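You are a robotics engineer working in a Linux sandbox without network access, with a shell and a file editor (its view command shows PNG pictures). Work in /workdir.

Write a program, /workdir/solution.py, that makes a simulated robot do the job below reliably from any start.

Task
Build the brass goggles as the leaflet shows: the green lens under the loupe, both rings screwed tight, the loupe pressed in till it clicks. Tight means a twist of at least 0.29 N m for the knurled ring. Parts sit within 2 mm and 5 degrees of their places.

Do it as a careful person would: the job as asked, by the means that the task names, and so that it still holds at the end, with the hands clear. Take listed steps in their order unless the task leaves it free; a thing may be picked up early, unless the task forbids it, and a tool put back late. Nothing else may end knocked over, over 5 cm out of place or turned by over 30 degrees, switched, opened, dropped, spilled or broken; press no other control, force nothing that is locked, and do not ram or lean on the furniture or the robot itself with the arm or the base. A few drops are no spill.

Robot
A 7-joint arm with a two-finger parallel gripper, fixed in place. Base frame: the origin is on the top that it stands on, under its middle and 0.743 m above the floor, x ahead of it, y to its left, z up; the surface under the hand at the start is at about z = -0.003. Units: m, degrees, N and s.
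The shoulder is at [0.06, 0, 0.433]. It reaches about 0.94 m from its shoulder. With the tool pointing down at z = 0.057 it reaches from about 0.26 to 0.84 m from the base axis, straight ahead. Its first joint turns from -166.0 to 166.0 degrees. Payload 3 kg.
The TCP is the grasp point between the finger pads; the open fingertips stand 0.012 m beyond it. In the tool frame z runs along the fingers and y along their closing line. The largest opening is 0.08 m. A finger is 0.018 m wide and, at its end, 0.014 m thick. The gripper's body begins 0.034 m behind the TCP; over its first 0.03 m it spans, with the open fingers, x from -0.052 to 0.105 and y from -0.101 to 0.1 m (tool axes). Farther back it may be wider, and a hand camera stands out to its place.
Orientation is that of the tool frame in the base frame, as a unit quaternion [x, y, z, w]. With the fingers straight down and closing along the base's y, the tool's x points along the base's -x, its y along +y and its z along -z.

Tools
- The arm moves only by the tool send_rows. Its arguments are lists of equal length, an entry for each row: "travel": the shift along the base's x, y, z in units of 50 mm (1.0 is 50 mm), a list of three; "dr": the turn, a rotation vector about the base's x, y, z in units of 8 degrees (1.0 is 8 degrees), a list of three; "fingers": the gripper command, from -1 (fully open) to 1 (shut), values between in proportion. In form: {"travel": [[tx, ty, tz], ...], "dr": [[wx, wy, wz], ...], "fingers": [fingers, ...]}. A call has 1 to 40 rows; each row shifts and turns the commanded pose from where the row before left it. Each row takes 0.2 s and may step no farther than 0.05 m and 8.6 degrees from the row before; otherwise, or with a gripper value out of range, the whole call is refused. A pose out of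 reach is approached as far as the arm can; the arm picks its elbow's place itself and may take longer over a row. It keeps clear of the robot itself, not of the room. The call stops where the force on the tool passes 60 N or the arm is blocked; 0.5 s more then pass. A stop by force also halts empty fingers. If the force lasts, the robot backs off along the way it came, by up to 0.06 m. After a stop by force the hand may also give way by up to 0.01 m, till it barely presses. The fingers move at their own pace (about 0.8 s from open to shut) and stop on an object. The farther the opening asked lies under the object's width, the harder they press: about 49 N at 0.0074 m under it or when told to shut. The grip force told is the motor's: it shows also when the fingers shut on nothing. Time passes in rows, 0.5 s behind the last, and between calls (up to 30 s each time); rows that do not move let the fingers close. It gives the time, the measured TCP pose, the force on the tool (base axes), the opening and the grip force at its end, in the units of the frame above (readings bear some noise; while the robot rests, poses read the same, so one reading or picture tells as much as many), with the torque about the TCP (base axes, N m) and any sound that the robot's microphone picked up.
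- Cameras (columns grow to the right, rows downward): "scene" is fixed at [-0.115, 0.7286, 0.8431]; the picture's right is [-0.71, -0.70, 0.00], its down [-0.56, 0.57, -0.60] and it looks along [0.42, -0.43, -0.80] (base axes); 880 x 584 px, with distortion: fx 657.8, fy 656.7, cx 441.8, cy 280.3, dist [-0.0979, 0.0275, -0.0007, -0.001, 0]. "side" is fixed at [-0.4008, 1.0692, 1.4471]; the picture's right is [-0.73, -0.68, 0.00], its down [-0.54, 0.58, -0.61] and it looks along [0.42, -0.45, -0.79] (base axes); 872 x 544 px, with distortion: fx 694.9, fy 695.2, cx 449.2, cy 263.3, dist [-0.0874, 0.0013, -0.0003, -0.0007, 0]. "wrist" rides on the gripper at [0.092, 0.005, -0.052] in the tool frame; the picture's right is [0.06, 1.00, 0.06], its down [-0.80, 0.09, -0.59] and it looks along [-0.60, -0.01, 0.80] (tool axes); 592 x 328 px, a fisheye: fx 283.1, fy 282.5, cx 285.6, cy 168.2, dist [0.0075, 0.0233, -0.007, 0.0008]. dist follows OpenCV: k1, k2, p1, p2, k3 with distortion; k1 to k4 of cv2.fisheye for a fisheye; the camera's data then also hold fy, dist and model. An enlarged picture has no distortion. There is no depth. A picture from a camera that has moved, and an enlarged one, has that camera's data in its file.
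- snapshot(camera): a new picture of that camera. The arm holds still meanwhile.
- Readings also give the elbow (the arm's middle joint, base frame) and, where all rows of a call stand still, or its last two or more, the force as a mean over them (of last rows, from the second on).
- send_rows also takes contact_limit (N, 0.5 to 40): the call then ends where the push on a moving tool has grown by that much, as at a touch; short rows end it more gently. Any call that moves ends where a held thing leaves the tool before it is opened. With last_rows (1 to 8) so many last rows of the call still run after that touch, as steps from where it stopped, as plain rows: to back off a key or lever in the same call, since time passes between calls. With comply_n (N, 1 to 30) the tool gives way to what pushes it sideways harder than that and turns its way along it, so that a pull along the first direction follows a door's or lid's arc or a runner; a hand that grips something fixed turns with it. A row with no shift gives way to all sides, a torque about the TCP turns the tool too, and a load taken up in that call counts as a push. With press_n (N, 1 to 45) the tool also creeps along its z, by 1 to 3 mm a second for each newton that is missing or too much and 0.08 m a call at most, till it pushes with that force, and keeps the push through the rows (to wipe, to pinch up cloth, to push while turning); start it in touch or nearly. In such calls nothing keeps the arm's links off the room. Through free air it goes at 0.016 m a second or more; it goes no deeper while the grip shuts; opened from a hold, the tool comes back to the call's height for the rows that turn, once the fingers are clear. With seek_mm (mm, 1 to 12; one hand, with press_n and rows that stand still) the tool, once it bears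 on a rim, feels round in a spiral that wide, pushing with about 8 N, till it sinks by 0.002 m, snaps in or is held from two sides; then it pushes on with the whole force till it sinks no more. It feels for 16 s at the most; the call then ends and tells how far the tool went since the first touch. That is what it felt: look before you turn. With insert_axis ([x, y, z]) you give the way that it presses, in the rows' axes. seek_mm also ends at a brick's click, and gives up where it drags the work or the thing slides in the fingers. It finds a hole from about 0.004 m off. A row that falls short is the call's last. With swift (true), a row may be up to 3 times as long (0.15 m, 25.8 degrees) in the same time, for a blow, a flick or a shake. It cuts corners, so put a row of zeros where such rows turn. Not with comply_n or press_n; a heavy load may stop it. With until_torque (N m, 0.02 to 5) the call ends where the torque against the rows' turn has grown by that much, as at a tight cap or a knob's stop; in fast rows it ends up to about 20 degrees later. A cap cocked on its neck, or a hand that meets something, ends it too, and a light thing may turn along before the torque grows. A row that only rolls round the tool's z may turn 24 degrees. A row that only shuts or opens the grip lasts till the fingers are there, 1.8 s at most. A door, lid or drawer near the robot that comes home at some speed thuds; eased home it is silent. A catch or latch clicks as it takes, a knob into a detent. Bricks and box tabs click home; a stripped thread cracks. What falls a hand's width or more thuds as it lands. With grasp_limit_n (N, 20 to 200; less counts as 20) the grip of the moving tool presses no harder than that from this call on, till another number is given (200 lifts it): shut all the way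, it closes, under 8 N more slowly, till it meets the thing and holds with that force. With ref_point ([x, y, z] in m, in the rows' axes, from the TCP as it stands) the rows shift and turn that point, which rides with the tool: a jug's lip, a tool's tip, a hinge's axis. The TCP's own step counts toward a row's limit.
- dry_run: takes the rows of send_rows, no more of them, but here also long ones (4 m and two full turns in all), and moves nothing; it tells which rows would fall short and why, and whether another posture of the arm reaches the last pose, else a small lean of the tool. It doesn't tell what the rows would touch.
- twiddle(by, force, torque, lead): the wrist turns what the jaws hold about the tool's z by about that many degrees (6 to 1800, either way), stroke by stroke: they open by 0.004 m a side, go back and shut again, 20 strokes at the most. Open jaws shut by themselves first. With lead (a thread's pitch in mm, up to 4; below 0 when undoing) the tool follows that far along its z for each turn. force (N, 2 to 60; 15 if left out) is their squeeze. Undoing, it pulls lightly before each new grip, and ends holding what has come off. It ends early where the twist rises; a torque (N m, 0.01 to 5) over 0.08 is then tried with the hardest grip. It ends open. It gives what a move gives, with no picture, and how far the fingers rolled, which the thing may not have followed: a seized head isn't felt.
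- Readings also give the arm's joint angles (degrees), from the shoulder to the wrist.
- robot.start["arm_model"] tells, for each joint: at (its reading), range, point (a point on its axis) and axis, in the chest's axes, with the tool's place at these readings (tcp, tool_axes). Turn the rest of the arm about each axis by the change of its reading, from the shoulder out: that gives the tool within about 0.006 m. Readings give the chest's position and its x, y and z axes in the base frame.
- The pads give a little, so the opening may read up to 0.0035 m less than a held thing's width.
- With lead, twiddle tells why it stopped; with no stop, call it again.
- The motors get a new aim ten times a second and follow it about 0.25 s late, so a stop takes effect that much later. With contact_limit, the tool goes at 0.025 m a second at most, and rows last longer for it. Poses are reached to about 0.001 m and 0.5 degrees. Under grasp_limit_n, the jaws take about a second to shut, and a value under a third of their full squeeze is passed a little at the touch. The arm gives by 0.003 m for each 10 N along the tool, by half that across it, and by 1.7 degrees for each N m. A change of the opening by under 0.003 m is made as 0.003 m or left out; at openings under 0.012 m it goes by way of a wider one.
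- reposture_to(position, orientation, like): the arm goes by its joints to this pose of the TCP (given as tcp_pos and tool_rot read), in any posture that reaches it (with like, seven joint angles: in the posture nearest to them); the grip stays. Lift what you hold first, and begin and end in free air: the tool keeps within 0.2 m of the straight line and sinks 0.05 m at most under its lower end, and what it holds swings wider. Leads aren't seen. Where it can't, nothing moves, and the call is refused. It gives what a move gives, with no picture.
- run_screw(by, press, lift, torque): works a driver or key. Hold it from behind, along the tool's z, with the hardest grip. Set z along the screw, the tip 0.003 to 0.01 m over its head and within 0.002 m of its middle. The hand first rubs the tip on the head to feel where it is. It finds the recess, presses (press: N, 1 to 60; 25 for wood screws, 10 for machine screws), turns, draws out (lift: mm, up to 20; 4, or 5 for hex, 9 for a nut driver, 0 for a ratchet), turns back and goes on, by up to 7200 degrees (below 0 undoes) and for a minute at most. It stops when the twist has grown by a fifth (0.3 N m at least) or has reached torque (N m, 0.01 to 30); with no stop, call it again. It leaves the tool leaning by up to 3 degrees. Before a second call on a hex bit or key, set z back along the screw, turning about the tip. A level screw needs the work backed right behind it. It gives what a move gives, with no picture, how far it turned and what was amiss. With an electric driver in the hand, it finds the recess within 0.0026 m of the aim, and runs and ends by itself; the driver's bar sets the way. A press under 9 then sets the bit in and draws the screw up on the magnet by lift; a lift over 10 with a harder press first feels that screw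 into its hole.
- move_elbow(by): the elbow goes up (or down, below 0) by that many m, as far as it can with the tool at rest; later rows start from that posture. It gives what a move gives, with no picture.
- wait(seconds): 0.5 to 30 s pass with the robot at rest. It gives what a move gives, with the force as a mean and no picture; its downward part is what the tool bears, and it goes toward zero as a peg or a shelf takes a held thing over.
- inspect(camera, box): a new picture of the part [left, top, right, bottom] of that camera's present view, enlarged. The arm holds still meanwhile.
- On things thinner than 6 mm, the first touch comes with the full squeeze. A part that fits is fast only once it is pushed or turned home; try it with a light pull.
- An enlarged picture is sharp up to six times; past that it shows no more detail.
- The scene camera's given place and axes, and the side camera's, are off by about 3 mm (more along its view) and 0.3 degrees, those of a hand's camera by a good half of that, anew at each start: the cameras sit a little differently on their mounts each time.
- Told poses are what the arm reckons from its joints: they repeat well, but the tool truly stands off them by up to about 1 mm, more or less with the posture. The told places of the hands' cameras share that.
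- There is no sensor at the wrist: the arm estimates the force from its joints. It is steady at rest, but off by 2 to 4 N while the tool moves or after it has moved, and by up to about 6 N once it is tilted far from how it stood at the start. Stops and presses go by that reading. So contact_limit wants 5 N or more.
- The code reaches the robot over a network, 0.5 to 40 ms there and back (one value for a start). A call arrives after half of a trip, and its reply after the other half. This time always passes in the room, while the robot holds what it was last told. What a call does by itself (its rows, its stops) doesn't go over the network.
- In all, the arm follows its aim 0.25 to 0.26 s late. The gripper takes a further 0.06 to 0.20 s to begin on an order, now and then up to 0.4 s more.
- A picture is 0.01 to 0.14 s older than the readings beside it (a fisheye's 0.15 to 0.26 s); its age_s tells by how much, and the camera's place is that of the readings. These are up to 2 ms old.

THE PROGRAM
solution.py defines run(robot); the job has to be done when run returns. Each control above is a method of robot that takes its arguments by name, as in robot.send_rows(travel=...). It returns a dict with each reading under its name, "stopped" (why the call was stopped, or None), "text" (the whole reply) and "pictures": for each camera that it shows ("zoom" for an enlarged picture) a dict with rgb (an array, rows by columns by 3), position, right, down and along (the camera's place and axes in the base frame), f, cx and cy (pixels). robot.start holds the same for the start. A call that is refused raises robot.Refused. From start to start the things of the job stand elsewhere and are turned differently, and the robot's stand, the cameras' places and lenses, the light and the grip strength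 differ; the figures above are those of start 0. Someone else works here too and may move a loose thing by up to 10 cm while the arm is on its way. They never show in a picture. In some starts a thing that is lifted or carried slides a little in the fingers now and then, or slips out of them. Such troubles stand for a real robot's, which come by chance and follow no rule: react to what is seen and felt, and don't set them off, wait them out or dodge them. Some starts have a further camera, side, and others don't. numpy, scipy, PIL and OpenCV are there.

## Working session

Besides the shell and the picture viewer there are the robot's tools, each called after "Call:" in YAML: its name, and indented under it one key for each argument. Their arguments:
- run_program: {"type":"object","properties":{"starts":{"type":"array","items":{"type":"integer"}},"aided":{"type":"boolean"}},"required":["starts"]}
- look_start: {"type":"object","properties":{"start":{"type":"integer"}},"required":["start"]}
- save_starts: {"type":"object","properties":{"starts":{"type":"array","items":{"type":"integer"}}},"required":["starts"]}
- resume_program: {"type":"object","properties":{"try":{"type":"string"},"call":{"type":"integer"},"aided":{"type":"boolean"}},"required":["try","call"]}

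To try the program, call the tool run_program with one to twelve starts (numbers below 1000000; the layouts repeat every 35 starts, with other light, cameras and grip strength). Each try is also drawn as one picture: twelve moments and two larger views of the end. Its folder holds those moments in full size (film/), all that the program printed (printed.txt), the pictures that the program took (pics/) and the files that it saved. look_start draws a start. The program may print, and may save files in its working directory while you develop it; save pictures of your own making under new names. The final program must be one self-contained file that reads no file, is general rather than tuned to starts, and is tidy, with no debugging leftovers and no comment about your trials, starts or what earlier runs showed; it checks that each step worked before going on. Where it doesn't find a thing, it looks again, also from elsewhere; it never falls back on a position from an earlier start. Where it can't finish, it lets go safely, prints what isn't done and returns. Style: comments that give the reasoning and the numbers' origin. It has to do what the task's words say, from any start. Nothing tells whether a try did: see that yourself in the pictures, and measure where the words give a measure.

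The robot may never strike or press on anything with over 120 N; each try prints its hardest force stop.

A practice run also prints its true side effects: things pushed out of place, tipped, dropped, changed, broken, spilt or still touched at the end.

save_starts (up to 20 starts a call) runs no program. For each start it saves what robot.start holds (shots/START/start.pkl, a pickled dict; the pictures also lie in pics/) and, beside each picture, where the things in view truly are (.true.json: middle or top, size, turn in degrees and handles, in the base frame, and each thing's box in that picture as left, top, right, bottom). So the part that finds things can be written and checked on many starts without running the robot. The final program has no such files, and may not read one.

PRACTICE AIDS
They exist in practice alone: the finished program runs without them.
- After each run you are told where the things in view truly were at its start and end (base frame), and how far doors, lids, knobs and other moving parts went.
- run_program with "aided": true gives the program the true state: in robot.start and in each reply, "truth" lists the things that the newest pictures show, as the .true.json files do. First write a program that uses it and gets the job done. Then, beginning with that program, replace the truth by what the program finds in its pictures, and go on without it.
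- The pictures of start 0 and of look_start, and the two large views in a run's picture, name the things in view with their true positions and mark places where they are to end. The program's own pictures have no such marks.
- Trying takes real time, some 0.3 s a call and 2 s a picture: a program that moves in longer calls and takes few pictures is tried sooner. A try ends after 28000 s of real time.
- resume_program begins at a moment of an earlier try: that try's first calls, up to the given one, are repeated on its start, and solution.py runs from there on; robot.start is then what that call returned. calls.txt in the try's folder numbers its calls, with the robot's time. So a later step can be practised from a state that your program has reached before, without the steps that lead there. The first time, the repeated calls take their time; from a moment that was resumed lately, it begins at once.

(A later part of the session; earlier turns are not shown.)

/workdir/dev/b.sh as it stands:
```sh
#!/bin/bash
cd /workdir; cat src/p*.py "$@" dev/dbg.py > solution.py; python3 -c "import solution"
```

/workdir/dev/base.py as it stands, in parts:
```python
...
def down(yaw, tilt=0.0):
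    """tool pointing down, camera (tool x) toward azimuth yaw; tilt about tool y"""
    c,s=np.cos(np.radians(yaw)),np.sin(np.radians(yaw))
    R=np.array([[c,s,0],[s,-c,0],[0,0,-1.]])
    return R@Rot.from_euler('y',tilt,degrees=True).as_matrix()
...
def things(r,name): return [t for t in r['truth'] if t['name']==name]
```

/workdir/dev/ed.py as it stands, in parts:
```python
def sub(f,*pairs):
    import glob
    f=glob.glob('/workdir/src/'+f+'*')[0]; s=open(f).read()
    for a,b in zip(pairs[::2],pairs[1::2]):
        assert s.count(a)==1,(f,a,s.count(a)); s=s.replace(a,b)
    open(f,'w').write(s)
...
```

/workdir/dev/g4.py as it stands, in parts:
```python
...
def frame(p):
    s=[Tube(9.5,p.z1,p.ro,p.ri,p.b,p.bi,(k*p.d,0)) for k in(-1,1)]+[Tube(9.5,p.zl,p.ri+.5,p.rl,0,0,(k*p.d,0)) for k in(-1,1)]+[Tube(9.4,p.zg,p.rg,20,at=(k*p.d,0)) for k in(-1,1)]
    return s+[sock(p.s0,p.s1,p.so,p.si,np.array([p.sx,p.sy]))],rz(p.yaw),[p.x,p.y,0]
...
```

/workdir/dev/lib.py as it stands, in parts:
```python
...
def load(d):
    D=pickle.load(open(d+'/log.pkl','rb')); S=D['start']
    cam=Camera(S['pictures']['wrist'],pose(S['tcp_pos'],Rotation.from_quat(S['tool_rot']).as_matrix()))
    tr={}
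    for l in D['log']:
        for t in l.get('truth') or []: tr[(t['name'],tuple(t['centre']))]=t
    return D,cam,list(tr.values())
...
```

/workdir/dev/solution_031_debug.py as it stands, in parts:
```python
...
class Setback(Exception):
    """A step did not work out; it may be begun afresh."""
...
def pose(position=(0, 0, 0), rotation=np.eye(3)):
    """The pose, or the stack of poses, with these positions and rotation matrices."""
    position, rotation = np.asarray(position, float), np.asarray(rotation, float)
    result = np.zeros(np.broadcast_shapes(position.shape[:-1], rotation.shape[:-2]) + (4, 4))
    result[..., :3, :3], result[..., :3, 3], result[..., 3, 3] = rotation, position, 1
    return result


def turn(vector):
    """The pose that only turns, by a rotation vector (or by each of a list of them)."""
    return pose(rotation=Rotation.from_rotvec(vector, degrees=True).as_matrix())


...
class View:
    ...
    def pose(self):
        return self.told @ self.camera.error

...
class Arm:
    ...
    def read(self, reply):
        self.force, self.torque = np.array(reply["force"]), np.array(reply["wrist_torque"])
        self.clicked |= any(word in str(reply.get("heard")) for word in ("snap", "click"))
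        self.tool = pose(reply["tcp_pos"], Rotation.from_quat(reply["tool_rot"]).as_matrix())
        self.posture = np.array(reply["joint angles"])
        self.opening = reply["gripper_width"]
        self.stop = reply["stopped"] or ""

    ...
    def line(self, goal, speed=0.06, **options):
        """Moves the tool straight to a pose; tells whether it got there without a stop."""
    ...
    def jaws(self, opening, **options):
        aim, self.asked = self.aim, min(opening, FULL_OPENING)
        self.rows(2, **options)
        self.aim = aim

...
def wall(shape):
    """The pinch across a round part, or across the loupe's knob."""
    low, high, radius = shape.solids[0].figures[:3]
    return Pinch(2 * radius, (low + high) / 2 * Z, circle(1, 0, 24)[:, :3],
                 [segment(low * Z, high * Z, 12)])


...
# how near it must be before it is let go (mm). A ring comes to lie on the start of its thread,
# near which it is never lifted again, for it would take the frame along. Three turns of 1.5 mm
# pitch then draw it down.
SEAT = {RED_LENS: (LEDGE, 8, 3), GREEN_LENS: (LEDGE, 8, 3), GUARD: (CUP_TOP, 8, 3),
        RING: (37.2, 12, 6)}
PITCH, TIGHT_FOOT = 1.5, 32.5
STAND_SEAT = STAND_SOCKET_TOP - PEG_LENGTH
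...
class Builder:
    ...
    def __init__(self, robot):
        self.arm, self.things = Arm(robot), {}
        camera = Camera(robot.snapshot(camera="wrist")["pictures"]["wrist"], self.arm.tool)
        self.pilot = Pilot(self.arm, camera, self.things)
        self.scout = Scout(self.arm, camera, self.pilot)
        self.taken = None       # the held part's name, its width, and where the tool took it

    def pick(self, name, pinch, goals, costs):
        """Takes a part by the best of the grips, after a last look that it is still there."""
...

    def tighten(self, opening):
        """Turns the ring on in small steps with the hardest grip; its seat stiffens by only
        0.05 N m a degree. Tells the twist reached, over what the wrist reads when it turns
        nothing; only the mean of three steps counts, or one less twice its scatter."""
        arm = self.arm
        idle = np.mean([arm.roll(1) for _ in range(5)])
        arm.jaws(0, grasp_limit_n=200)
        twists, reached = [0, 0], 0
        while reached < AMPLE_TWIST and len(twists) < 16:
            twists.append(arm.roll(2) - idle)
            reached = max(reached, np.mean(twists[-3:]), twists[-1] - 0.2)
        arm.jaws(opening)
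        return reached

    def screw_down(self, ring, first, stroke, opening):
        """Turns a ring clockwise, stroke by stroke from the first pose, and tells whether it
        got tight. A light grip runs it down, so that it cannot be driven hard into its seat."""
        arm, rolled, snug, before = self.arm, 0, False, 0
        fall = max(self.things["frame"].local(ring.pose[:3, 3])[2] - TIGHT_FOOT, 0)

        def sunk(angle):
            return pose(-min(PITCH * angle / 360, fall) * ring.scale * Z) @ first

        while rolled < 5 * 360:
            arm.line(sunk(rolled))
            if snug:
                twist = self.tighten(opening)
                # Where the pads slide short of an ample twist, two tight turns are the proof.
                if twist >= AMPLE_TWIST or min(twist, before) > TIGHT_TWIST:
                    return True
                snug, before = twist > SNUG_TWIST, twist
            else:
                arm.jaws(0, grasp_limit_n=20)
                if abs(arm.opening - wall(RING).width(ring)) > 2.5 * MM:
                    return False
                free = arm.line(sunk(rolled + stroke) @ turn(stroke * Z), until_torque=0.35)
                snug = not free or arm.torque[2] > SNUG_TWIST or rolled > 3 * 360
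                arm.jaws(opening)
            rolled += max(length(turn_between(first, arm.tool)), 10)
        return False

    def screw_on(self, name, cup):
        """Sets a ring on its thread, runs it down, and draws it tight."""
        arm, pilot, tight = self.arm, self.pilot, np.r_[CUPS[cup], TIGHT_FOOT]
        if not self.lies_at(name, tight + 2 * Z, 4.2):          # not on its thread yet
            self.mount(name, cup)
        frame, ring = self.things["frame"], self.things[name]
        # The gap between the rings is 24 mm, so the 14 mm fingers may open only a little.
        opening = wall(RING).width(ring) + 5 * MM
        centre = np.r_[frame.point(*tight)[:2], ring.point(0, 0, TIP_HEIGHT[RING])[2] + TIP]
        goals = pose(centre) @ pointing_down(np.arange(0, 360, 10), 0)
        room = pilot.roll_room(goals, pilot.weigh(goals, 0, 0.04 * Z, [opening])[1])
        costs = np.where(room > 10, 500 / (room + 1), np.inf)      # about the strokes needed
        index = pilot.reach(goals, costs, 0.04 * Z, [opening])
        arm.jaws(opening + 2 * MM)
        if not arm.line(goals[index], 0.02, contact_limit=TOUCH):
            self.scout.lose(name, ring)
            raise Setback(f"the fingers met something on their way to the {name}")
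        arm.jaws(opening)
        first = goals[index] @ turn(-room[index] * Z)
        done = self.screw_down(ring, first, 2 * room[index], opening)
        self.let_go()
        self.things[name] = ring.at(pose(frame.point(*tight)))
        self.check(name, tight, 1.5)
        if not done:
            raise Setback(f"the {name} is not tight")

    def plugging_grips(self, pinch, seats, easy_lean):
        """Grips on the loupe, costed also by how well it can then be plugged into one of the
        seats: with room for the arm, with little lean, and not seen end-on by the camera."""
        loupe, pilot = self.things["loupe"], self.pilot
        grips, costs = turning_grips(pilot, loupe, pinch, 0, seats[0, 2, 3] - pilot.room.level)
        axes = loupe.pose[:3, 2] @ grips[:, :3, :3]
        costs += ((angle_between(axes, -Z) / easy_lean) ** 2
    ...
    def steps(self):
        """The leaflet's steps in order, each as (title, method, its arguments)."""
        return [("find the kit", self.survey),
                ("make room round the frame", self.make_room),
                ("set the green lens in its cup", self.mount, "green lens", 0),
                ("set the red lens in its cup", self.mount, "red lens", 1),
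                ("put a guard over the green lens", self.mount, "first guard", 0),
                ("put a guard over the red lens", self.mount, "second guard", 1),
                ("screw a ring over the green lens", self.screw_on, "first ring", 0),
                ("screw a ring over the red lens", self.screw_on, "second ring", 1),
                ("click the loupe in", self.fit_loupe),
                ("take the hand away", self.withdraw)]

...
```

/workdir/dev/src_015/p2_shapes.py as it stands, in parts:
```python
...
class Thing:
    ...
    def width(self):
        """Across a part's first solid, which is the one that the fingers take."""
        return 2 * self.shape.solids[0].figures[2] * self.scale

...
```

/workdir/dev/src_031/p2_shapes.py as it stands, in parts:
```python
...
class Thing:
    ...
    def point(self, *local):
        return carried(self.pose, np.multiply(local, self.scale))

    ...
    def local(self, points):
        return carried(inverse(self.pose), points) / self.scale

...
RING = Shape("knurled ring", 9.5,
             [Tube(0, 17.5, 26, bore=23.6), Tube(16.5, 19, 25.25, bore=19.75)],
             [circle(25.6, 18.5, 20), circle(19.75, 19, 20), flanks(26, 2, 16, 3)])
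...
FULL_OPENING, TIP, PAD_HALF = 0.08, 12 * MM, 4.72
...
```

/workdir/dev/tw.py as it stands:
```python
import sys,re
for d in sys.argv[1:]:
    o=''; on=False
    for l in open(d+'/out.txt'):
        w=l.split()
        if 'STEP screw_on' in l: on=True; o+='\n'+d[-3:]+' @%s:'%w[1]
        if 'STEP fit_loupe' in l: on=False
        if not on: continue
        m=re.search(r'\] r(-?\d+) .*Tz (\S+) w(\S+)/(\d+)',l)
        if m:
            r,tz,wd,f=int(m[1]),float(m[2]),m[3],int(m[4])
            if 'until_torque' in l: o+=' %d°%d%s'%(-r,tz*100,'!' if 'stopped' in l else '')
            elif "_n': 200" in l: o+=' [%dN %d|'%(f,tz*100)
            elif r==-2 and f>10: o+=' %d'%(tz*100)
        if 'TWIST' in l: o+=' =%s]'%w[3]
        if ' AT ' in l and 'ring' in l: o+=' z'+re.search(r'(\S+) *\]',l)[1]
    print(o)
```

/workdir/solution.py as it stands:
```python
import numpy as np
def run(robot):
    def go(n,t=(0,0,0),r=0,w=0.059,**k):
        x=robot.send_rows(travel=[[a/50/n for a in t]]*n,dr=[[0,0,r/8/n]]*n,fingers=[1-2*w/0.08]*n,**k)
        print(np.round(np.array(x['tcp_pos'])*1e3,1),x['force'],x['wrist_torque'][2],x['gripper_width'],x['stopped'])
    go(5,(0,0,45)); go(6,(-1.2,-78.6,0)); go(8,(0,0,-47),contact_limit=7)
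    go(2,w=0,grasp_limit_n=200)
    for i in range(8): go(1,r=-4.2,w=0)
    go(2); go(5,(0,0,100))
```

```bash
cd /workdir && for s in 319 320 321 322 324 325 327; do echo -n "$s: "; grep "until_torque" runs/031_start$s/out.txt | sed -E 's/.* p \[ *([-0-9.]+) +([-0-9.]+) +([-0-9.]+) *\].*/\3/' | tr '\n' ' '; echo; done; python - <<'E'
import pickle
f=open('/workdir/runs/031_start323/rec.pkl','rb'); C=[]
while True:
    try: x=pickle.load(f)
    except EOFError: break
    if isinstance(x,tuple) and len(x)==3 and isinstance(x[2],dict): C.append(x)
for i in (241,242,243,244): print(i,C[i-1][1]['travel'][0],len(C[i-1][1]['travel']),C[i-1][2]['text'].split('chest axes')[1][50:])
E
```

```text
319: 48.7 48.2 48.6 48.1 48.7 48.6 48.3 47.9 48.3 48.2 47.7 48.3 48.3 48.2 48.3 
320: 47.2 46.6 46.3 47. 46.6 46.9 47.1 47.4 47.3 47.3 47.3 
321: 54.7 54.2 54.2 54.4 54.5 54.8 54.3 54.6 55. 54.8 55.1 55. 54.5 54.8 54.7 
322: 44.2 44.4 44.2 43.8 43.9 44.3 44.2 43.8 44. 44.2 44.5 44.4 44.7 44.8 
324: 48.3 48.3 48.2 48.1 48.2 47.9 47.9 48.5 48.6 48.3 48.3 48.2 48.5 48.2 
325: 45. 45.7 45.8 45.3 45.2 45.3 45.4 45.7 45.1 45.2 44.8 45.2 45.1 44.9 44.7 45.3 
327: 48.8 48.8 49. 49. 48.5 48.6 49.2 48.8 49.2 49.2 48.6 48.8 
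241 [0.0, 0.0, 0.0] 2 0]]
242 [0.0, 0.0, -0.0006638557054991626] 22 0]]
243 [0.0, 0.0, 0.0] 2 0]]
244 [0.0, 0.0, -8.875690316676655e-07] 22 0]]
```

```bash
cd /workdir && cat dev/ed.py && diff -rq src dev/src_031; python - <<'E'
exec(open('dev/ed.py').read())
sub('p7','''# near which it is never lifted again, for it would take the frame along. Three turns of 1.5 mm
# pitch then draw it down.''','''# near which it is never lifted again, for it would take the frame along. Three turns of 1.5 mm
# pitch then draw it down.''',
'PITCH, TIGHT_FOOT = 1.5, 32.5','TIGHT_FOOT = 32.5',
'''        self.taken = None       # the held part's name, its width, and where the tool took it
''','''        self.taken = None       # the held part's name, its width, and where the tool took it
        self.twists = {stack[-1]: 0 for stack in STACKS}    # what each ring last stood up to
''',
'def tighten(self, opening):','def tighten(self, opening, enough):',
'while reached < AMPLE_TWIST and len(twists) < 16:','while reached < enough and len(twists) < 16:',
'def screw_down(self, ring, first, stroke, opening):','def screw_down(self, name, first, stroke, opening):',
'''        arm, rolled, snug, before = self.arm, 0, False, 0
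        fall = max(self.things["frame"].local(ring.pose[:3, 3])[2] - TIGHT_FOOT, 0)

        def sunk(angle):
            return pose(-min(PITCH * angle / 360, fall) * ring.scale * Z) @ first

        while rolled < 5 * 360:
            arm.line(sunk(rolled))
            if snug:
                twist = self.tighten(opening)
                # Where the pads slide short of an ample twist, two tight turns are the proof.
                if twist >= AMPLE_TWIST or min(twist, before) > TIGHT_TWIST:
                    return True
                snug, before = twist > SNUG_TWIST, twist
            else:
                arm.jaws(0, grasp_limit_n=20)
                if abs(arm.opening - wall(RING).width(ring)) > 2.5 * MM:
                    return False
                free = arm.line(sunk(rolled + stroke) @ turn(stroke * Z), until_torque=0.35)
''','''        arm, rolled, snug = self.arm, 0, self.twists[name] > SNUG_TWIST
        while rolled < 5 * 360:
            arm.line(first)
            if snug:
                # Where the pads slide short of an ample twist, two tight turns are the proof.
                enough = TIGHT_TWIST if self.twists[name] >= TIGHT_TWIST else AMPLE_TWIST
                self.twists[name] = self.tighten(opening, enough)
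                if self.twists[name] >= enough:
                    return True
                snug = self.twists[name] > SNUG_TWIST
            else:
                arm.jaws(0, grasp_limit_n=20)
                if abs(arm.opening - wall(RING).width(self.things[name])) > 2.5 * MM:
                    return False
                free = arm.line(first @ turn(stroke * Z), until_torque=0.35)
''',
'''        centre = np.r_[frame.point(*tight)[:2], ring.point(0, 0, TIP_HEIGHT[RING])[2] + TIP]
''','''        # At this height the pads bear on the ring all its way down.
        centre = frame.point(*tight + TIP_HEIGHT[RING] * Z) + TIP * Z
''',
'done = self.screw_down(ring, first,','done = self.screw_down(name, first,',
'''            raise Setback(f"the {name} is not tight")
''','''            raise Setback(f"the {name} is not tight")

    def try_rings(self):
        """Makes sure that neither ring has worked loose, before the loupe bars the way."""
        for cup, stack in enumerate(STACKS):
            with contextlib.suppress(NoRoom):
                self.screw_on(stack[-1], cup)
''',
'''                ("click the loupe in", self.fit_loupe),''','''                ("stand the loupe up", self.stand_loupe),
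                ("try both rings again", self.try_rings),
                ("click the loupe in", self.fit_loupe),''')
E
grep -n "PITCH\|sunk" src/*.py; grep -n "def point" -A4 src/p2_shapes.py; dev/b.sh; python -c "import ast;ast.parse(open('solution.py').read())"; cat dev/res.sh
```

```text
def sub(f,*pairs):
    import glob
    f=glob.glob('/workdir/src/'+f+'*')[0]; s=open(f).read()
    for a,b in zip(pairs[::2],pairs[1::2]):
        assert s.count(a)==1,(f,a,s.count(a)); s=s.replace(a,b)
    open(f,'w').write(s)
def between(f,a,b,new):
    import glob
    f=glob.glob('/workdir/src/'+f+'*')[0]; s=open(f).read(); assert s.count(a)==1,a
    i=s.index(a); j=s.index(b,i+1) if b else len(s); open(f,'w').write(s[:i]+new+s[j:])
115:    def point(self, *local):
116-        return carried(self.pose, np.multiply(local, self.scale))
117-
118:    def points(self):
119-        return carried(self.pose, self.shape.edges[:, :3] * self.scale)
120-
121-    def local(self, points):
122-        return carried(inverse(self.pose), points) / self.scale
#!/bin/bash
# res.sh RUNDIRNAME stN.pkl FIRSTSTEP : debug build that resumes from a saved state
cd /workdir; (echo; echo "RD,ST,FIRST='/workdir/runs/$1','$2',$3"; cat dev/x3.py) > /tmp/x3.py; dev/b.sh /tmp/x3.py
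```

```bash
cd /workdir && python - <<'E'
exec(open('dev/ed.py').read())
sub('p7','frame.point(*tight + TIP_HEIGHT[RING] * Z) + TIP * Z','frame.point(*CUPS[cup], TIGHT_FOOT + TIP_HEIGHT[RING]) + TIP * Z')
E
dev/b.sh; df -h /workdir | tail -1; du -sh runs
```

```text
/dev/vda        252G   11G   71G  13% /
8.7G	runs
```

Call:
run_program:
  starts: [330,331,332,333,334,335,336,337,338,358]

```text
start 330: the program ran to its end; ended at 965 s after 542 calls; force stops 0; side effects: none; picture: runs/046_start330/film.png
truly, at the start (base frame, m): red lens middle [0.187, 0.517, 0.001], turned -103.0 degrees; lens guard middle [0.385, 0.698, -0.002], turned 50.0 degrees; green lens middle [0.165, 0.763, 0.001], turned -142.0 degrees; lens guard middle [0.388, 0.532, -0.002], turned -69.0 degrees; knurled ring middle [0.406, 0.415, 0.002], turned -74.0 degrees; knurled ring middle [0.376, 0.321, 0.002], turned 172.0 degrees; clip-on loupe middle [0.448, 0.477, 0.004], turned -68.0 degrees; goggle frame middle [0.317, 0.521, 0.019], turned -92.0 degrees
truly, at the end (base frame, m): red lens middle [0.316, 0.561, 0.033], turned -117.0 degrees; lens guard middle [0.312, 0.479, 0.039], turned 26.0 degrees; green lens middle [0.312, 0.479, 0.033], turned -154.0 degrees; lens guard middle [0.317, 0.561, 0.039], turned -39.0 degrees; knurled ring middle [0.316, 0.561, 0.038], turned 64.0 degrees; knurled ring middle [0.312, 0.479, 0.038], turned -21.0 degrees; clip-on loupe middle [0.321, 0.468, 0.042], turned -90.0 degrees; goggle frame middle [0.317, 0.52, 0.019], turned -93.0 degrees; leaflet middle [0.621, 0.452, 0.125], turned -90.0 degrees
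The goggles are built.

start 331: the program ran to its end; ended at 1010 s after 587 calls; force stops 0; side effects: none; picture: runs/046_start331/film.png
truly, at the start (base frame, m): red lens middle [0.267, -0.323, 0.008], turned -163.0 degrees; lens guard middle [0.186, -0.102, 0.006], turned 66.0 degrees; green lens middle [0.157, -0.196, 0.008], turned -50.0 degrees; lens guard middle [0.374, -0.123, 0.006], turned -30.0 degrees; knurled ring middle [0.297, 0.138, 0.01], turned -48.0 degrees; knurled ring middle [0.373, -0.483, 0.01], turned -82.0 degrees; clip-on loupe middle [0.182, -0.435, 0.011], turned -116.0 degrees; rivet box middle [0.279, -0.602, 0.024], turned -6.0 degrees
truly, at the end (base frame, m): red lens middle [0.282, -0.05, 0.041], turned -24.0 degrees; lens guard middle [0.282, -0.05, 0.046], turned -93.0 degrees; green lens middle [0.276, -0.131, 0.041], turned -37.0 degrees; lens guard middle [0.276, -0.131, 0.046], turned -30.0 degrees; knurled ring middle [0.276, -0.131, 0.045], turned -44.0 degrees; knurled ring middle [0.282, -0.05, 0.045], turned 146.0 degrees; clip-on loupe middle [0.285, -0.142, 0.049], turned -94.0 degrees; goggle frame middle [0.282, -0.091, 0.027], turned -94.0 degrees; leaflet middle [0.554, -0.053, 0.125], turned -87.0 degrees
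The goggles are built.

start 332: the program ran to its end; ended at 986 s after 551 calls; force stops 0; side effects: none; picture: runs/046_start332/film.png
truly, at the start (base frame, m): red lens middle [0.261, -0.157, 0.003], turned 94.0 degrees; lens guard middle [0.586, 0.053, 0.001], turned -150.0 degrees; green lens middle [0.539, -0.011, 0.003], turned 149.0 degrees; lens guard middle [0.408, 0.346, 0.001], turned 140.0 degrees; knurled ring middle [0.44, 0.216, 0.005], turned 27.0 degrees; knurled ring middle [0.374, -0.056, 0.005], turned 172.0 degrees; clip-on loupe middle [0.277, -0.085, 0.006], turned -51.0 degrees; leaflet middle [0.67, -0.114, 0.128], turned -137.0 degrees; goggle frame middle [0.508, 0.125, 0.019], turned -137.0 degrees
truly, at the end (base frame, m): red lens middle [0.533, 0.151, 0.032], turned 61.0 degrees; lens guard middle [0.533, 0.151, 0.037], turned -143.0 degrees; green lens middle [0.48, 0.103, 0.032], turned 133.0 degrees; lens guard middle [0.48, 0.103, 0.037], turned 104.0 degrees; knurled ring middle [0.479, 0.103, 0.036], turned 151.0 degrees; knurled ring middle [0.533, 0.151, 0.036], turned -89.0 degrees; clip-on loupe middle [0.479, 0.09, 0.039], turned -138.0 degrees; goggle frame middle [0.508, 0.125, 0.019], turned -138.0 degrees; leaflet middle [0.67, -0.114, 0.128], turned -137.0 degrees
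The goggles are built.

start 333: the program ran to its end; ended at 990 s after 570 calls; force stops 0; side effects: none; picture: runs/046_start333/film.png
truly, at the start (base frame, m): red lens middle [0.388, 0.456, 0.003], turned 47.0 degrees; lens guard middle [0.195, 0.485, 0.001], turned 89.0 degrees; green lens middle [0.311, 0.609, 0.003], turned 125.0 degrees; lens guard middle [0.335, -0.089, 0.001], turned 93.0 degrees; knurled ring middle [0.404, 0.232, 0.005], turned 93.0 degrees; knurled ring middle [0.111, 0.283, 0.005], turned 21.0 degrees; clip-on loupe middle [0.267, 0.097, 0.006], turned 68.0 degrees; goggle frame middle [0.275, 0.278, 0.021], turned -88.0 degrees; offcut box middle [0.29, 0.74, 0.025], turned 17.0 degrees
truly, at the end (base frame, m): red lens middle [0.272, 0.319, 0.035], turned 69.0 degrees; lens guard middle [0.273, 0.238, 0.041], turned 33.0 degrees; green lens middle [0.273, 0.238, 0.035], turned -178.0 degrees; lens guard middle [0.272, 0.318, 0.041], turned -31.0 degrees; knurled ring middle [0.271, 0.318, 0.04], turned 135.0 degrees; knurled ring middle [0.273, 0.238, 0.04], turned 36.0 degrees; clip-on loupe middle [0.283, 0.228, 0.043], turned -90.0 degrees; goggle frame middle [0.275, 0.278, 0.021], turned -89.0 degrees; leaflet middle [0.575, 0.233, 0.138], turned -90.0 degrees; offcut box middle [0.29, 0.74, 0.025], turned 17.0 degrees
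The goggles are built.

start 334: the program ran to its end; ended at 1008 s after 561 calls; force stops 0; side effects: none; picture: runs/046_start334/film.png
truly, at the start (base frame, m): red lens middle [0.315, 0.257, -0.001], turned 53.0 degrees; lens guard middle [0.187, 0.382, -0.003], turned -168.0 degrees; green lens middle [0.129, 0.596, -0.001], turned 108.0 degrees; lens guard middle [0.421, 0.378, -0.003], turned 31.0 degrees; knurled ring middle [0.319, 0.749, 0.001], turned 101.0 degrees; knurled ring middle [0.318, 0.148, 0.001], turned 115.0 degrees; clip-on loupe middle [0.392, 0.226, 0.002], turned 65.0 degrees; goggle frame middle [0.291, 0.45, 0.016], turned -88.0 degrees
truly, at the end (base frame, m): red lens middle [0.288, 0.487, 0.029], turned 43.0 degrees; lens guard middle [0.287, 0.487, 0.035], turned 153.0 degrees; green lens middle [0.29, 0.412, 0.029], turned 93.0 degrees; lens guard middle [0.29, 0.411, 0.035], turned 31.0 degrees; knurled ring middle [0.288, 0.487, 0.034], turned -58.0 degrees; knurled ring middle [0.29, 0.412, 0.033], turned -79.0 degrees; clip-on loupe middle [0.3, 0.403, 0.037], turned -90.0 degrees; goggle frame middle [0.292, 0.45, 0.016], turned -88.0 degrees; leaflet middle [0.573, 0.54, 0.116], turned -87.0 degrees
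The goggles are built.

start 335: the program ran to its end; ended at 858 s after 462 calls; force stops 0; side effects: none; picture: runs/046_start335/film.png
truly, at the start (base frame, m): red lens middle [0.255, 0.613, 0.005], turned 125.0 degrees; lens guard middle [0.172, 0.735, 0.003], turned -99.0 degrees; green lens middle [0.295, 0.1, 0.005], turned 98.0 degrees; lens guard middle [0.374, 0.296, 0.003], turned -159.0 degrees; knurled ring middle [0.383, 0.734, 0.007], turned -15.0 degrees; knurled ring middle [0.297, 0.204, 0.007], turned 85.0 degrees; clip-on loupe middle [0.471, 0.211, 0.007], turned 94.0 degrees; goggle frame middle [0.337, 0.48, 0.023], turned -91.0 degrees
truly, at the end (base frame, m): red lens middle [0.336, 0.519, 0.036], turned 105.0 degrees; lens guard middle [0.335, 0.518, 0.042], turned -166.0 degrees; green lens middle [0.333, 0.44, 0.036], turned -160.0 degrees; lens guard middle [0.332, 0.44, 0.042], turned -148.0 degrees; knurled ring middle [0.335, 0.519, 0.04], turned 38.0 degrees; knurled ring middle [0.333, 0.441, 0.04], turned -111.0 degrees; clip-on loupe middle [0.539, 0.224, 0.008], turned -77.0 degrees; gold filament spool middle [0.619, 0.056, 0.03], turned -84.0 degrees; leaflet middle [0.631, 0.451, 0.121], turned -89.0 degrees; rivet box middle [0.37, -0.061, 0.02], turned -4.0 degrees; goggle frame middle [0.337, 0.48, 0.023], turned -92.0 degrees
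Stopped because the hand cannot get at the loupe. Not done: stand the loupe up; try both rings again; click the loupe in; take the hand away

start 336: the program ran to its end; ended at 953 s after 547 calls; force stops 0; side effects: none; picture: runs/046_start336/film.png
truly, at the start (base frame, m): red lens middle [0.392, 0.685, 0.002], turned -32.0 degrees; lens guard middle [0.458, 0.559, 0.0], turned -16.0 degrees; green lens middle [0.268, 0.285, 0.002], turned 175.0 degrees; lens guard middle [0.461, 0.69, 0.0], turned -150.0 degrees; knurled ring middle [0.448, 0.495, 0.004], turned -58.0 degrees; knurled ring middle [0.271, 0.57, 0.004], turned -122.0 degrees; clip-on loupe middle [0.275, 0.434, 0.005], turned -18.0 degrees; goggle frame middle [0.361, 0.472, 0.019], turned -97.0 degrees
truly, at the end (base frame, m): red lens middle [0.362, 0.51, 0.032], turned -32.0 degrees; lens guard middle [0.362, 0.51, 0.037], turned 21.0 degrees; green lens middle [0.353, 0.435, 0.032], turned 160.0 degrees; lens guard middle [0.353, 0.435, 0.037], turned -159.0 degrees; knurled ring middle [0.362, 0.51, 0.036], turned 158.0 degrees; knurled ring middle [0.353, 0.435, 0.036], turned 69.0 degrees; clip-on loupe middle [0.362, 0.425, 0.04], turned -98.0 degrees; goggle frame middle [0.361, 0.472, 0.019], turned -97.0 degrees; leaflet middle [0.642, 0.476, 0.121], turned -93.0 degrees
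The goggles are built.

start 337: the program ran to its end; ended at 943 s after 554 calls; force stops 0; side effects: none; picture: runs/046_start337/film.png
truly, at the start (base frame, m): red lens middle [0.143, 0.405, 0.0], turned -6.0 degrees; lens guard middle [0.175, 0.354, -0.002], turned 30.0 degrees; green lens middle [0.39, 0.199, 0.0], turned -23.0 degrees; lens guard middle [0.092, 0.624, -0.002], turned 140.0 degrees; knurled ring middle [0.403, 0.631, 0.002], turned 176.0 degrees; knurled ring middle [0.367, 0.484, 0.002], turned 162.0 degrees; clip-on loupe middle [0.22, 0.146, 0.003], turned -180.0 degrees; goggle frame middle [0.259, 0.38, 0.017], turned -85.0 degrees
truly, at the end (base frame, m): red lens middle [0.254, 0.416, 0.03], turned -14.0 degrees; lens guard middle [0.254, 0.417, 0.035], turned 35.0 degrees; green lens middle [0.259, 0.342, 0.03], turned 12.0 degrees; lens guard middle [0.259, 0.342, 0.035], turned 94.0 degrees; knurled ring middle [0.254, 0.416, 0.034], turned -114.0 degrees; knurled ring middle [0.259, 0.342, 0.034], turned -146.0 degrees; clip-on loupe middle [0.269, 0.333, 0.037], turned -83.0 degrees; goggle frame middle [0.259, 0.379, 0.017], turned -86.0 degrees; leaflet middle [0.57, 0.361, 0.123], turned -83.0 degrees
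The goggles are built.

start 338: the program ran to its end; ended at 962 s after 567 calls; force stops 0; side effects: none; picture: runs/046_start338/film.png
truly, at the start (base frame, m): red lens middle [0.544, 0.141, 0.007], turned -155.0 degrees; lens guard middle [0.687, 0.341, 0.004], turned -144.0 degrees; green lens middle [0.504, 0.041, 0.007], turned 127.0 degrees; lens guard middle [0.626, 0.233, 0.004], turned -154.0 degrees; knurled ring middle [0.452, -0.081, 0.008], turned -114.0 degrees; knurled ring middle [0.407, 0.317, 0.008], turned -39.0 degrees; clip-on loupe middle [0.326, 0.212, 0.009], turned -44.0 degrees; gold filament spool middle [0.404, -0.305, 0.028], turned -121.0 degrees; leaflet middle [0.719, 0.005, 0.141], turned -130.0 degrees; rivet box middle [0.166, -0.209, 0.023], turned -39.0 degrees
truly, at the end (base frame, m): red lens middle [0.52, 0.232, 0.039], turned -146.0 degrees; lens guard middle [0.52, 0.232, 0.045], turned -132.0 degrees; green lens middle [0.466, 0.171, 0.039], turned 137.0 degrees; lens guard middle [0.465, 0.172, 0.045], turned -132.0 degrees; knurled ring middle [0.52, 0.232, 0.043], turned -147.0 degrees; knurled ring middle [0.465, 0.171, 0.043], turned -132.0 degrees; clip-on loupe middle [0.466, 0.157, 0.047], turned -132.0 degrees; goggle frame middle [0.495, 0.2, 0.025], turned -132.0 degrees; leaflet middle [0.719, 0.005, 0.141], turned -130.0 degrees
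The goggles are built.

start 358: the program ran to its end; ended at 938 s after 545 calls; force stops 0; side effects: none; picture: runs/046_start358/film.png
truly, at the start (base frame, m): red lens middle [0.438, 0.36, 0.003], turned -18.0 degrees; lens guard middle [0.286, 0.587, 0.0], turned 65.0 degrees; green lens middle [0.21, 0.467, 0.003], turned 95.0 degrees; lens guard middle [0.409, 0.639, 0.0], turned 33.0 degrees; knurled ring middle [0.391, 0.053, 0.004], turned 118.0 degrees; knurled ring middle [0.4, 0.211, 0.004], turned -156.0 degrees; clip-on loupe middle [0.333, 0.158, 0.006], turned 0.0 degrees; goggle frame middle [0.323, 0.422, 0.02], turned -91.0 degrees
truly, at the end (base frame, m): red lens middle [0.32, 0.462, 0.034], turned -2.0 degrees; lens guard middle [0.32, 0.461, 0.039], turned 15.0 degrees; green lens middle [0.319, 0.384, 0.034], turned 83.0 degrees; lens guard middle [0.319, 0.384, 0.039], turned 30.0 degrees; knurled ring middle [0.32, 0.461, 0.038], turned 179.0 degrees; knurled ring middle [0.319, 0.383, 0.038], turned -76.0 degrees; clip-on loupe middle [0.328, 0.374, 0.042], turned -91.0 degrees; goggle frame middle [0.323, 0.422, 0.02], turned -91.0 degrees; leaflet middle [0.631, 0.507, 0.133], turned -90.0 degrees
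The goggles are built.
```

```bash
cd /workdir && cp -r src dev/src_046; python dev/tw.py runs/046_start3* | grep -v '^$' | sed -E 's/( 170°-?[0-9]+)+( 170°)/ ..\2/' | cut -c1-130; awk '$2>=425' runs/046_start335/out.txt | grep -v -e "MEAS True" -e repo | cut -c1-170 | head -50
```

```text
330 @195: z0.4 .. 170°-5! [67N -11| 52 83 =0.77] z0.5
330 @278: z0.9 .. 170°4! [68N -2| 5 5 5 14 5 28 20 21 22 13 8 2 -6 -4 =0.21] 170°-7 170°-8 170°-14 170°16 [67N -1| -1 -5 8 13 5 22
330 @457: z-1.6 [66N 15| 98 =0.62] z0.2
330 @479: z-1.9 [67N -4| 77 =0.68] z-0.3
331 @271: z-0.8 .. 170°-2! [48N -17| 27 51 50 40 =0.56] z0.1
331 @349: z-0.7 .. 170°-10! [48N -19| -19 39 50 65 =0.68] z-0.2 [48N -4| [48N 8|
331 @497: z-2. [48N -18| 41 47 =0.39] z-0.1
331 @522: z-2.3 [48N 0| 83 =0.74] z-0.3
332 @245: z-1.2 .. 170°-47! [55N -27| 43 54 64 =0.60] z-0.5
332 @321: z-0.5 .. 170°-15! [54N -11| 49 45 67 =0.60] z-0.1 [56N 1| [55N 9|
332 @465: z-2.4 [55N -11| 57 =0.42] z-0.3
332 @487: z-2.6 [55N -18| 55 =0.38] z-0.9
333 @249: z-0.1 .. 170°-15! [64N -1| 18 32 42 34 31 66 92 =0.79] z-0.2
333 @334: z-0.5 .. 170°-13! [64N 5| 26 25 63 72 74 =0.71] z-0.3 [64N 8| [64N 0|
333 @484: z-2.3 [63N -22| 82 =0.62] z-0.3
333 @507: z-2.4 [64N 5| 63 =0.45] z-0.4
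334 @230: z0.2 .. 170°-16! [43N -18| 38 53 65 =0.72] z0.3
334 @318: z0.4 .. 170°-37! [43N -19| 45 87 =0.84] z0.1 [43N 8| [43N -47|
334 @479: z-1.9 [43N -23| 62 =0.55] z-0.6
334 @501: z-2.1 [44N -9| 72 =0.56] z-0.1
335 @205: z-0.6 .. 170°-1! [53N 0| 37 70 86 =0.58] z0.
335 @284:
335 @297: z-0.7 .. 170°-8! [53N 2| 40 46 65 76 =0.60] z-0.3 [54N -4|
336 @208: z0.2 .. 170°1! [56N 7| 27 56 59 72 =0.60] z-0.2
336 @296: z0.2 .. 170°0! [56N 10| 56 60 31 30 53 65 75 =0.57] z-0.5 [56N 22| [56N -6|
336 @454: z-2.2 [56N 9| 80 =0.51] z-0.3
336 @476: z-2.7 [56N 15| 66 95 =0.62] z-0.1
337 @202: z-0.7 .. 170°-7! [67N -3| 53 60 67 =0.66] z-0.2
337 @285: z0. .. 170°11! [67N 5| 10 7 13 15 17 16 20 17 22 25 22 18 15 12 =0.19] 170°0 170°-2 170°-5 170°-7 170°-11! [66N -2| 23 4
337 @463: z-1.5 [67N -3| 53 27 36 =0.40] z-0.4
337 @487: z-1.8 [66N 4| 77 =0.61] z-0.3
338 @244: z-0.2 .. 170°-11! [48N -3| 13 35 37 62 72 78 =0.61] z-0.4
338 @327: z-0.2 .. 170°7! [47N 9| 9 7 2 -1 -1 -12 -13 -12 -14 -8 -11 4 18 17 =0.17] 170°5 170°3 170°5 170°-5! [47N 10| 55 67 56 61
338 @475: z-2. [46N -7| 74 =0.62] z-0.6
338 @499: z-2.5 [47N -12| 63 =0.43] z-0.6
358 @205: z-0.7 .. 170°-10! [50N 3| 18 44 45 62 91 =0.68] z0.2
358 @287: z-0.8 .. 170°5! [49N 7| 54 61 73 93 =0.65] z-0.3 [49N -2| [50N 8|
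358 @437: z-2.4 [49N 30| 91 =0.64] z-0.3
358 @459: z-2.3 [50N 18| 106 =0.77] z-0.3
1147 425 send t774 [0. 0. 0.] r0  p [419.1 209.1 114.4] F [0.1, -0.9, -0.6] Tz -0.07 w79.8/0  
1147 425 STEP stand_loupe
1147 425 weigh 288 ok 152 best 1.1 tilt 5 q [116  50 -75 138  63  53  99] 0.4s
1150 428 weigh 288 ok 147 best 2.3 tilt 5 q [129  31 -88 164  75  32 -73] 0.4s
1153 431 weigh 288 ok 152 best 3.1 tilt 5 q [  59   14  -37  143   25   30 -150] 0.5s
1165 435 SEARCH loupe 0.59[551 205   3] 0.31[556 217  -4] 0.28[554 240  27] 0.26[574 215   2]
1166 435 weigh 288 ok 151 best 2.0 tilt 10 q [ 36  38 -13 126  56  20  62] 0.3s
1171 439 weigh 288 ok 151 best 2.6 tilt 5 q [ 39  39 -12 123  40  18 -83] 0.4s
1175 444 weigh 288 ok 151 best 4.4 tilt 20 q [ 52  41 -18 134  30  -7  23] 0.3s
1180 449 FIT#76 0.79 loupe [514.7 197.3   3.7] tilt89.4 yaw103.5 d [-0.8  0.1  0.2] r [7.1 2.3 0.1] s1.030
1180 449 ROOM 15113
1182 449 SETBACK the hand finds no room there
1182 449 STEP lay_out loupe
1186 449 SETBACK the hand finds no room there
1188 449 SETBACK the hand finds no room there
1189 449 SETBACK the hand finds no room there
1189 449 SETBACK the hand finds no room there
1189 449 SETBACK the hand finds no room there
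1189 449 SETBACK the hand finds no room there
1189 449 SETBACK the hand cannot get at the loupe
1193 451 send t825 [0. 0. 0.] r0  p [538.1 203.8  84.1] F [-0.9, -0.7, 1.2] Tz 0.04 w79.8/0  
1193 452 send t826 [ 0.  0. 50.] r0  p [538.  203.9 133.8] F [0.7, -0.6, -2.0] Tz -0.16 w79.8/0  
1194 453 send t827 [0. 0. 0.] r0  p [538.1 204.2 134. ] F [0.6, -0.4, -1.7] Tz -0.16 w79.8/0  
1194 453 STEP stand_loupe
1195 453 SETBACK the hand finds no room there
1195 453 STEP lay_out loupe
1200 453 SETBACK the hand finds no room there
1202 453 SETBACK the hand finds no room there
1203 453 SETBACK the hand finds no room there
1203 453 SETBACK the hand finds no room there
1203 453 SETBACK the hand finds no room there
1203 453 SETBACK the hand finds no room there
1203 453 SETBACK the hand cannot get at the loupe
1206 455 send t836 [0. 0. 0.] r0  p [538.1 204.2 134. ] F [0.8, -0.4, -1.6] Tz -0.16 w79.8/0  
1207 456 send t837 [0. 0. 0.] r0  p [538.1 204.2 134. ] F [0.7, -0.6, -1.7] Tz -0.15 w79.8/0  
1207 456 STEP stand_loupe
1210 456 SETBACK the hand finds no room there
1210 456 STEP lay_out loupe
1223 456 SETBACK the hand finds no room there
1228 456 SETBACK the hand finds no room there
1232 456 SETBACK the hand finds no room there
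1232 456 SETBACK the hand finds no room there
1232 456 SETBACK the hand finds no room there
1232 456 SETBACK the hand finds no room there
1232 456 SETBACK the hand cannot get at the loupe
1235 458 send t846 [0. 0. 0.] r0  p [538.1 204.2 134. ] F [0.9, -0.5, -1.7] Tz -0.15 w79.8/0  
1235 459 send t847 [0. 0. 0.] r0  p [538.1 204.2 134. ] F [0.7, -0.5, -1.8] Tz -0.16 w79.8/0  
1235 459 STEP stand_loupe
1239 459 SETBACK the hand finds no room there
1239 459 STEP lay_out loupe
```

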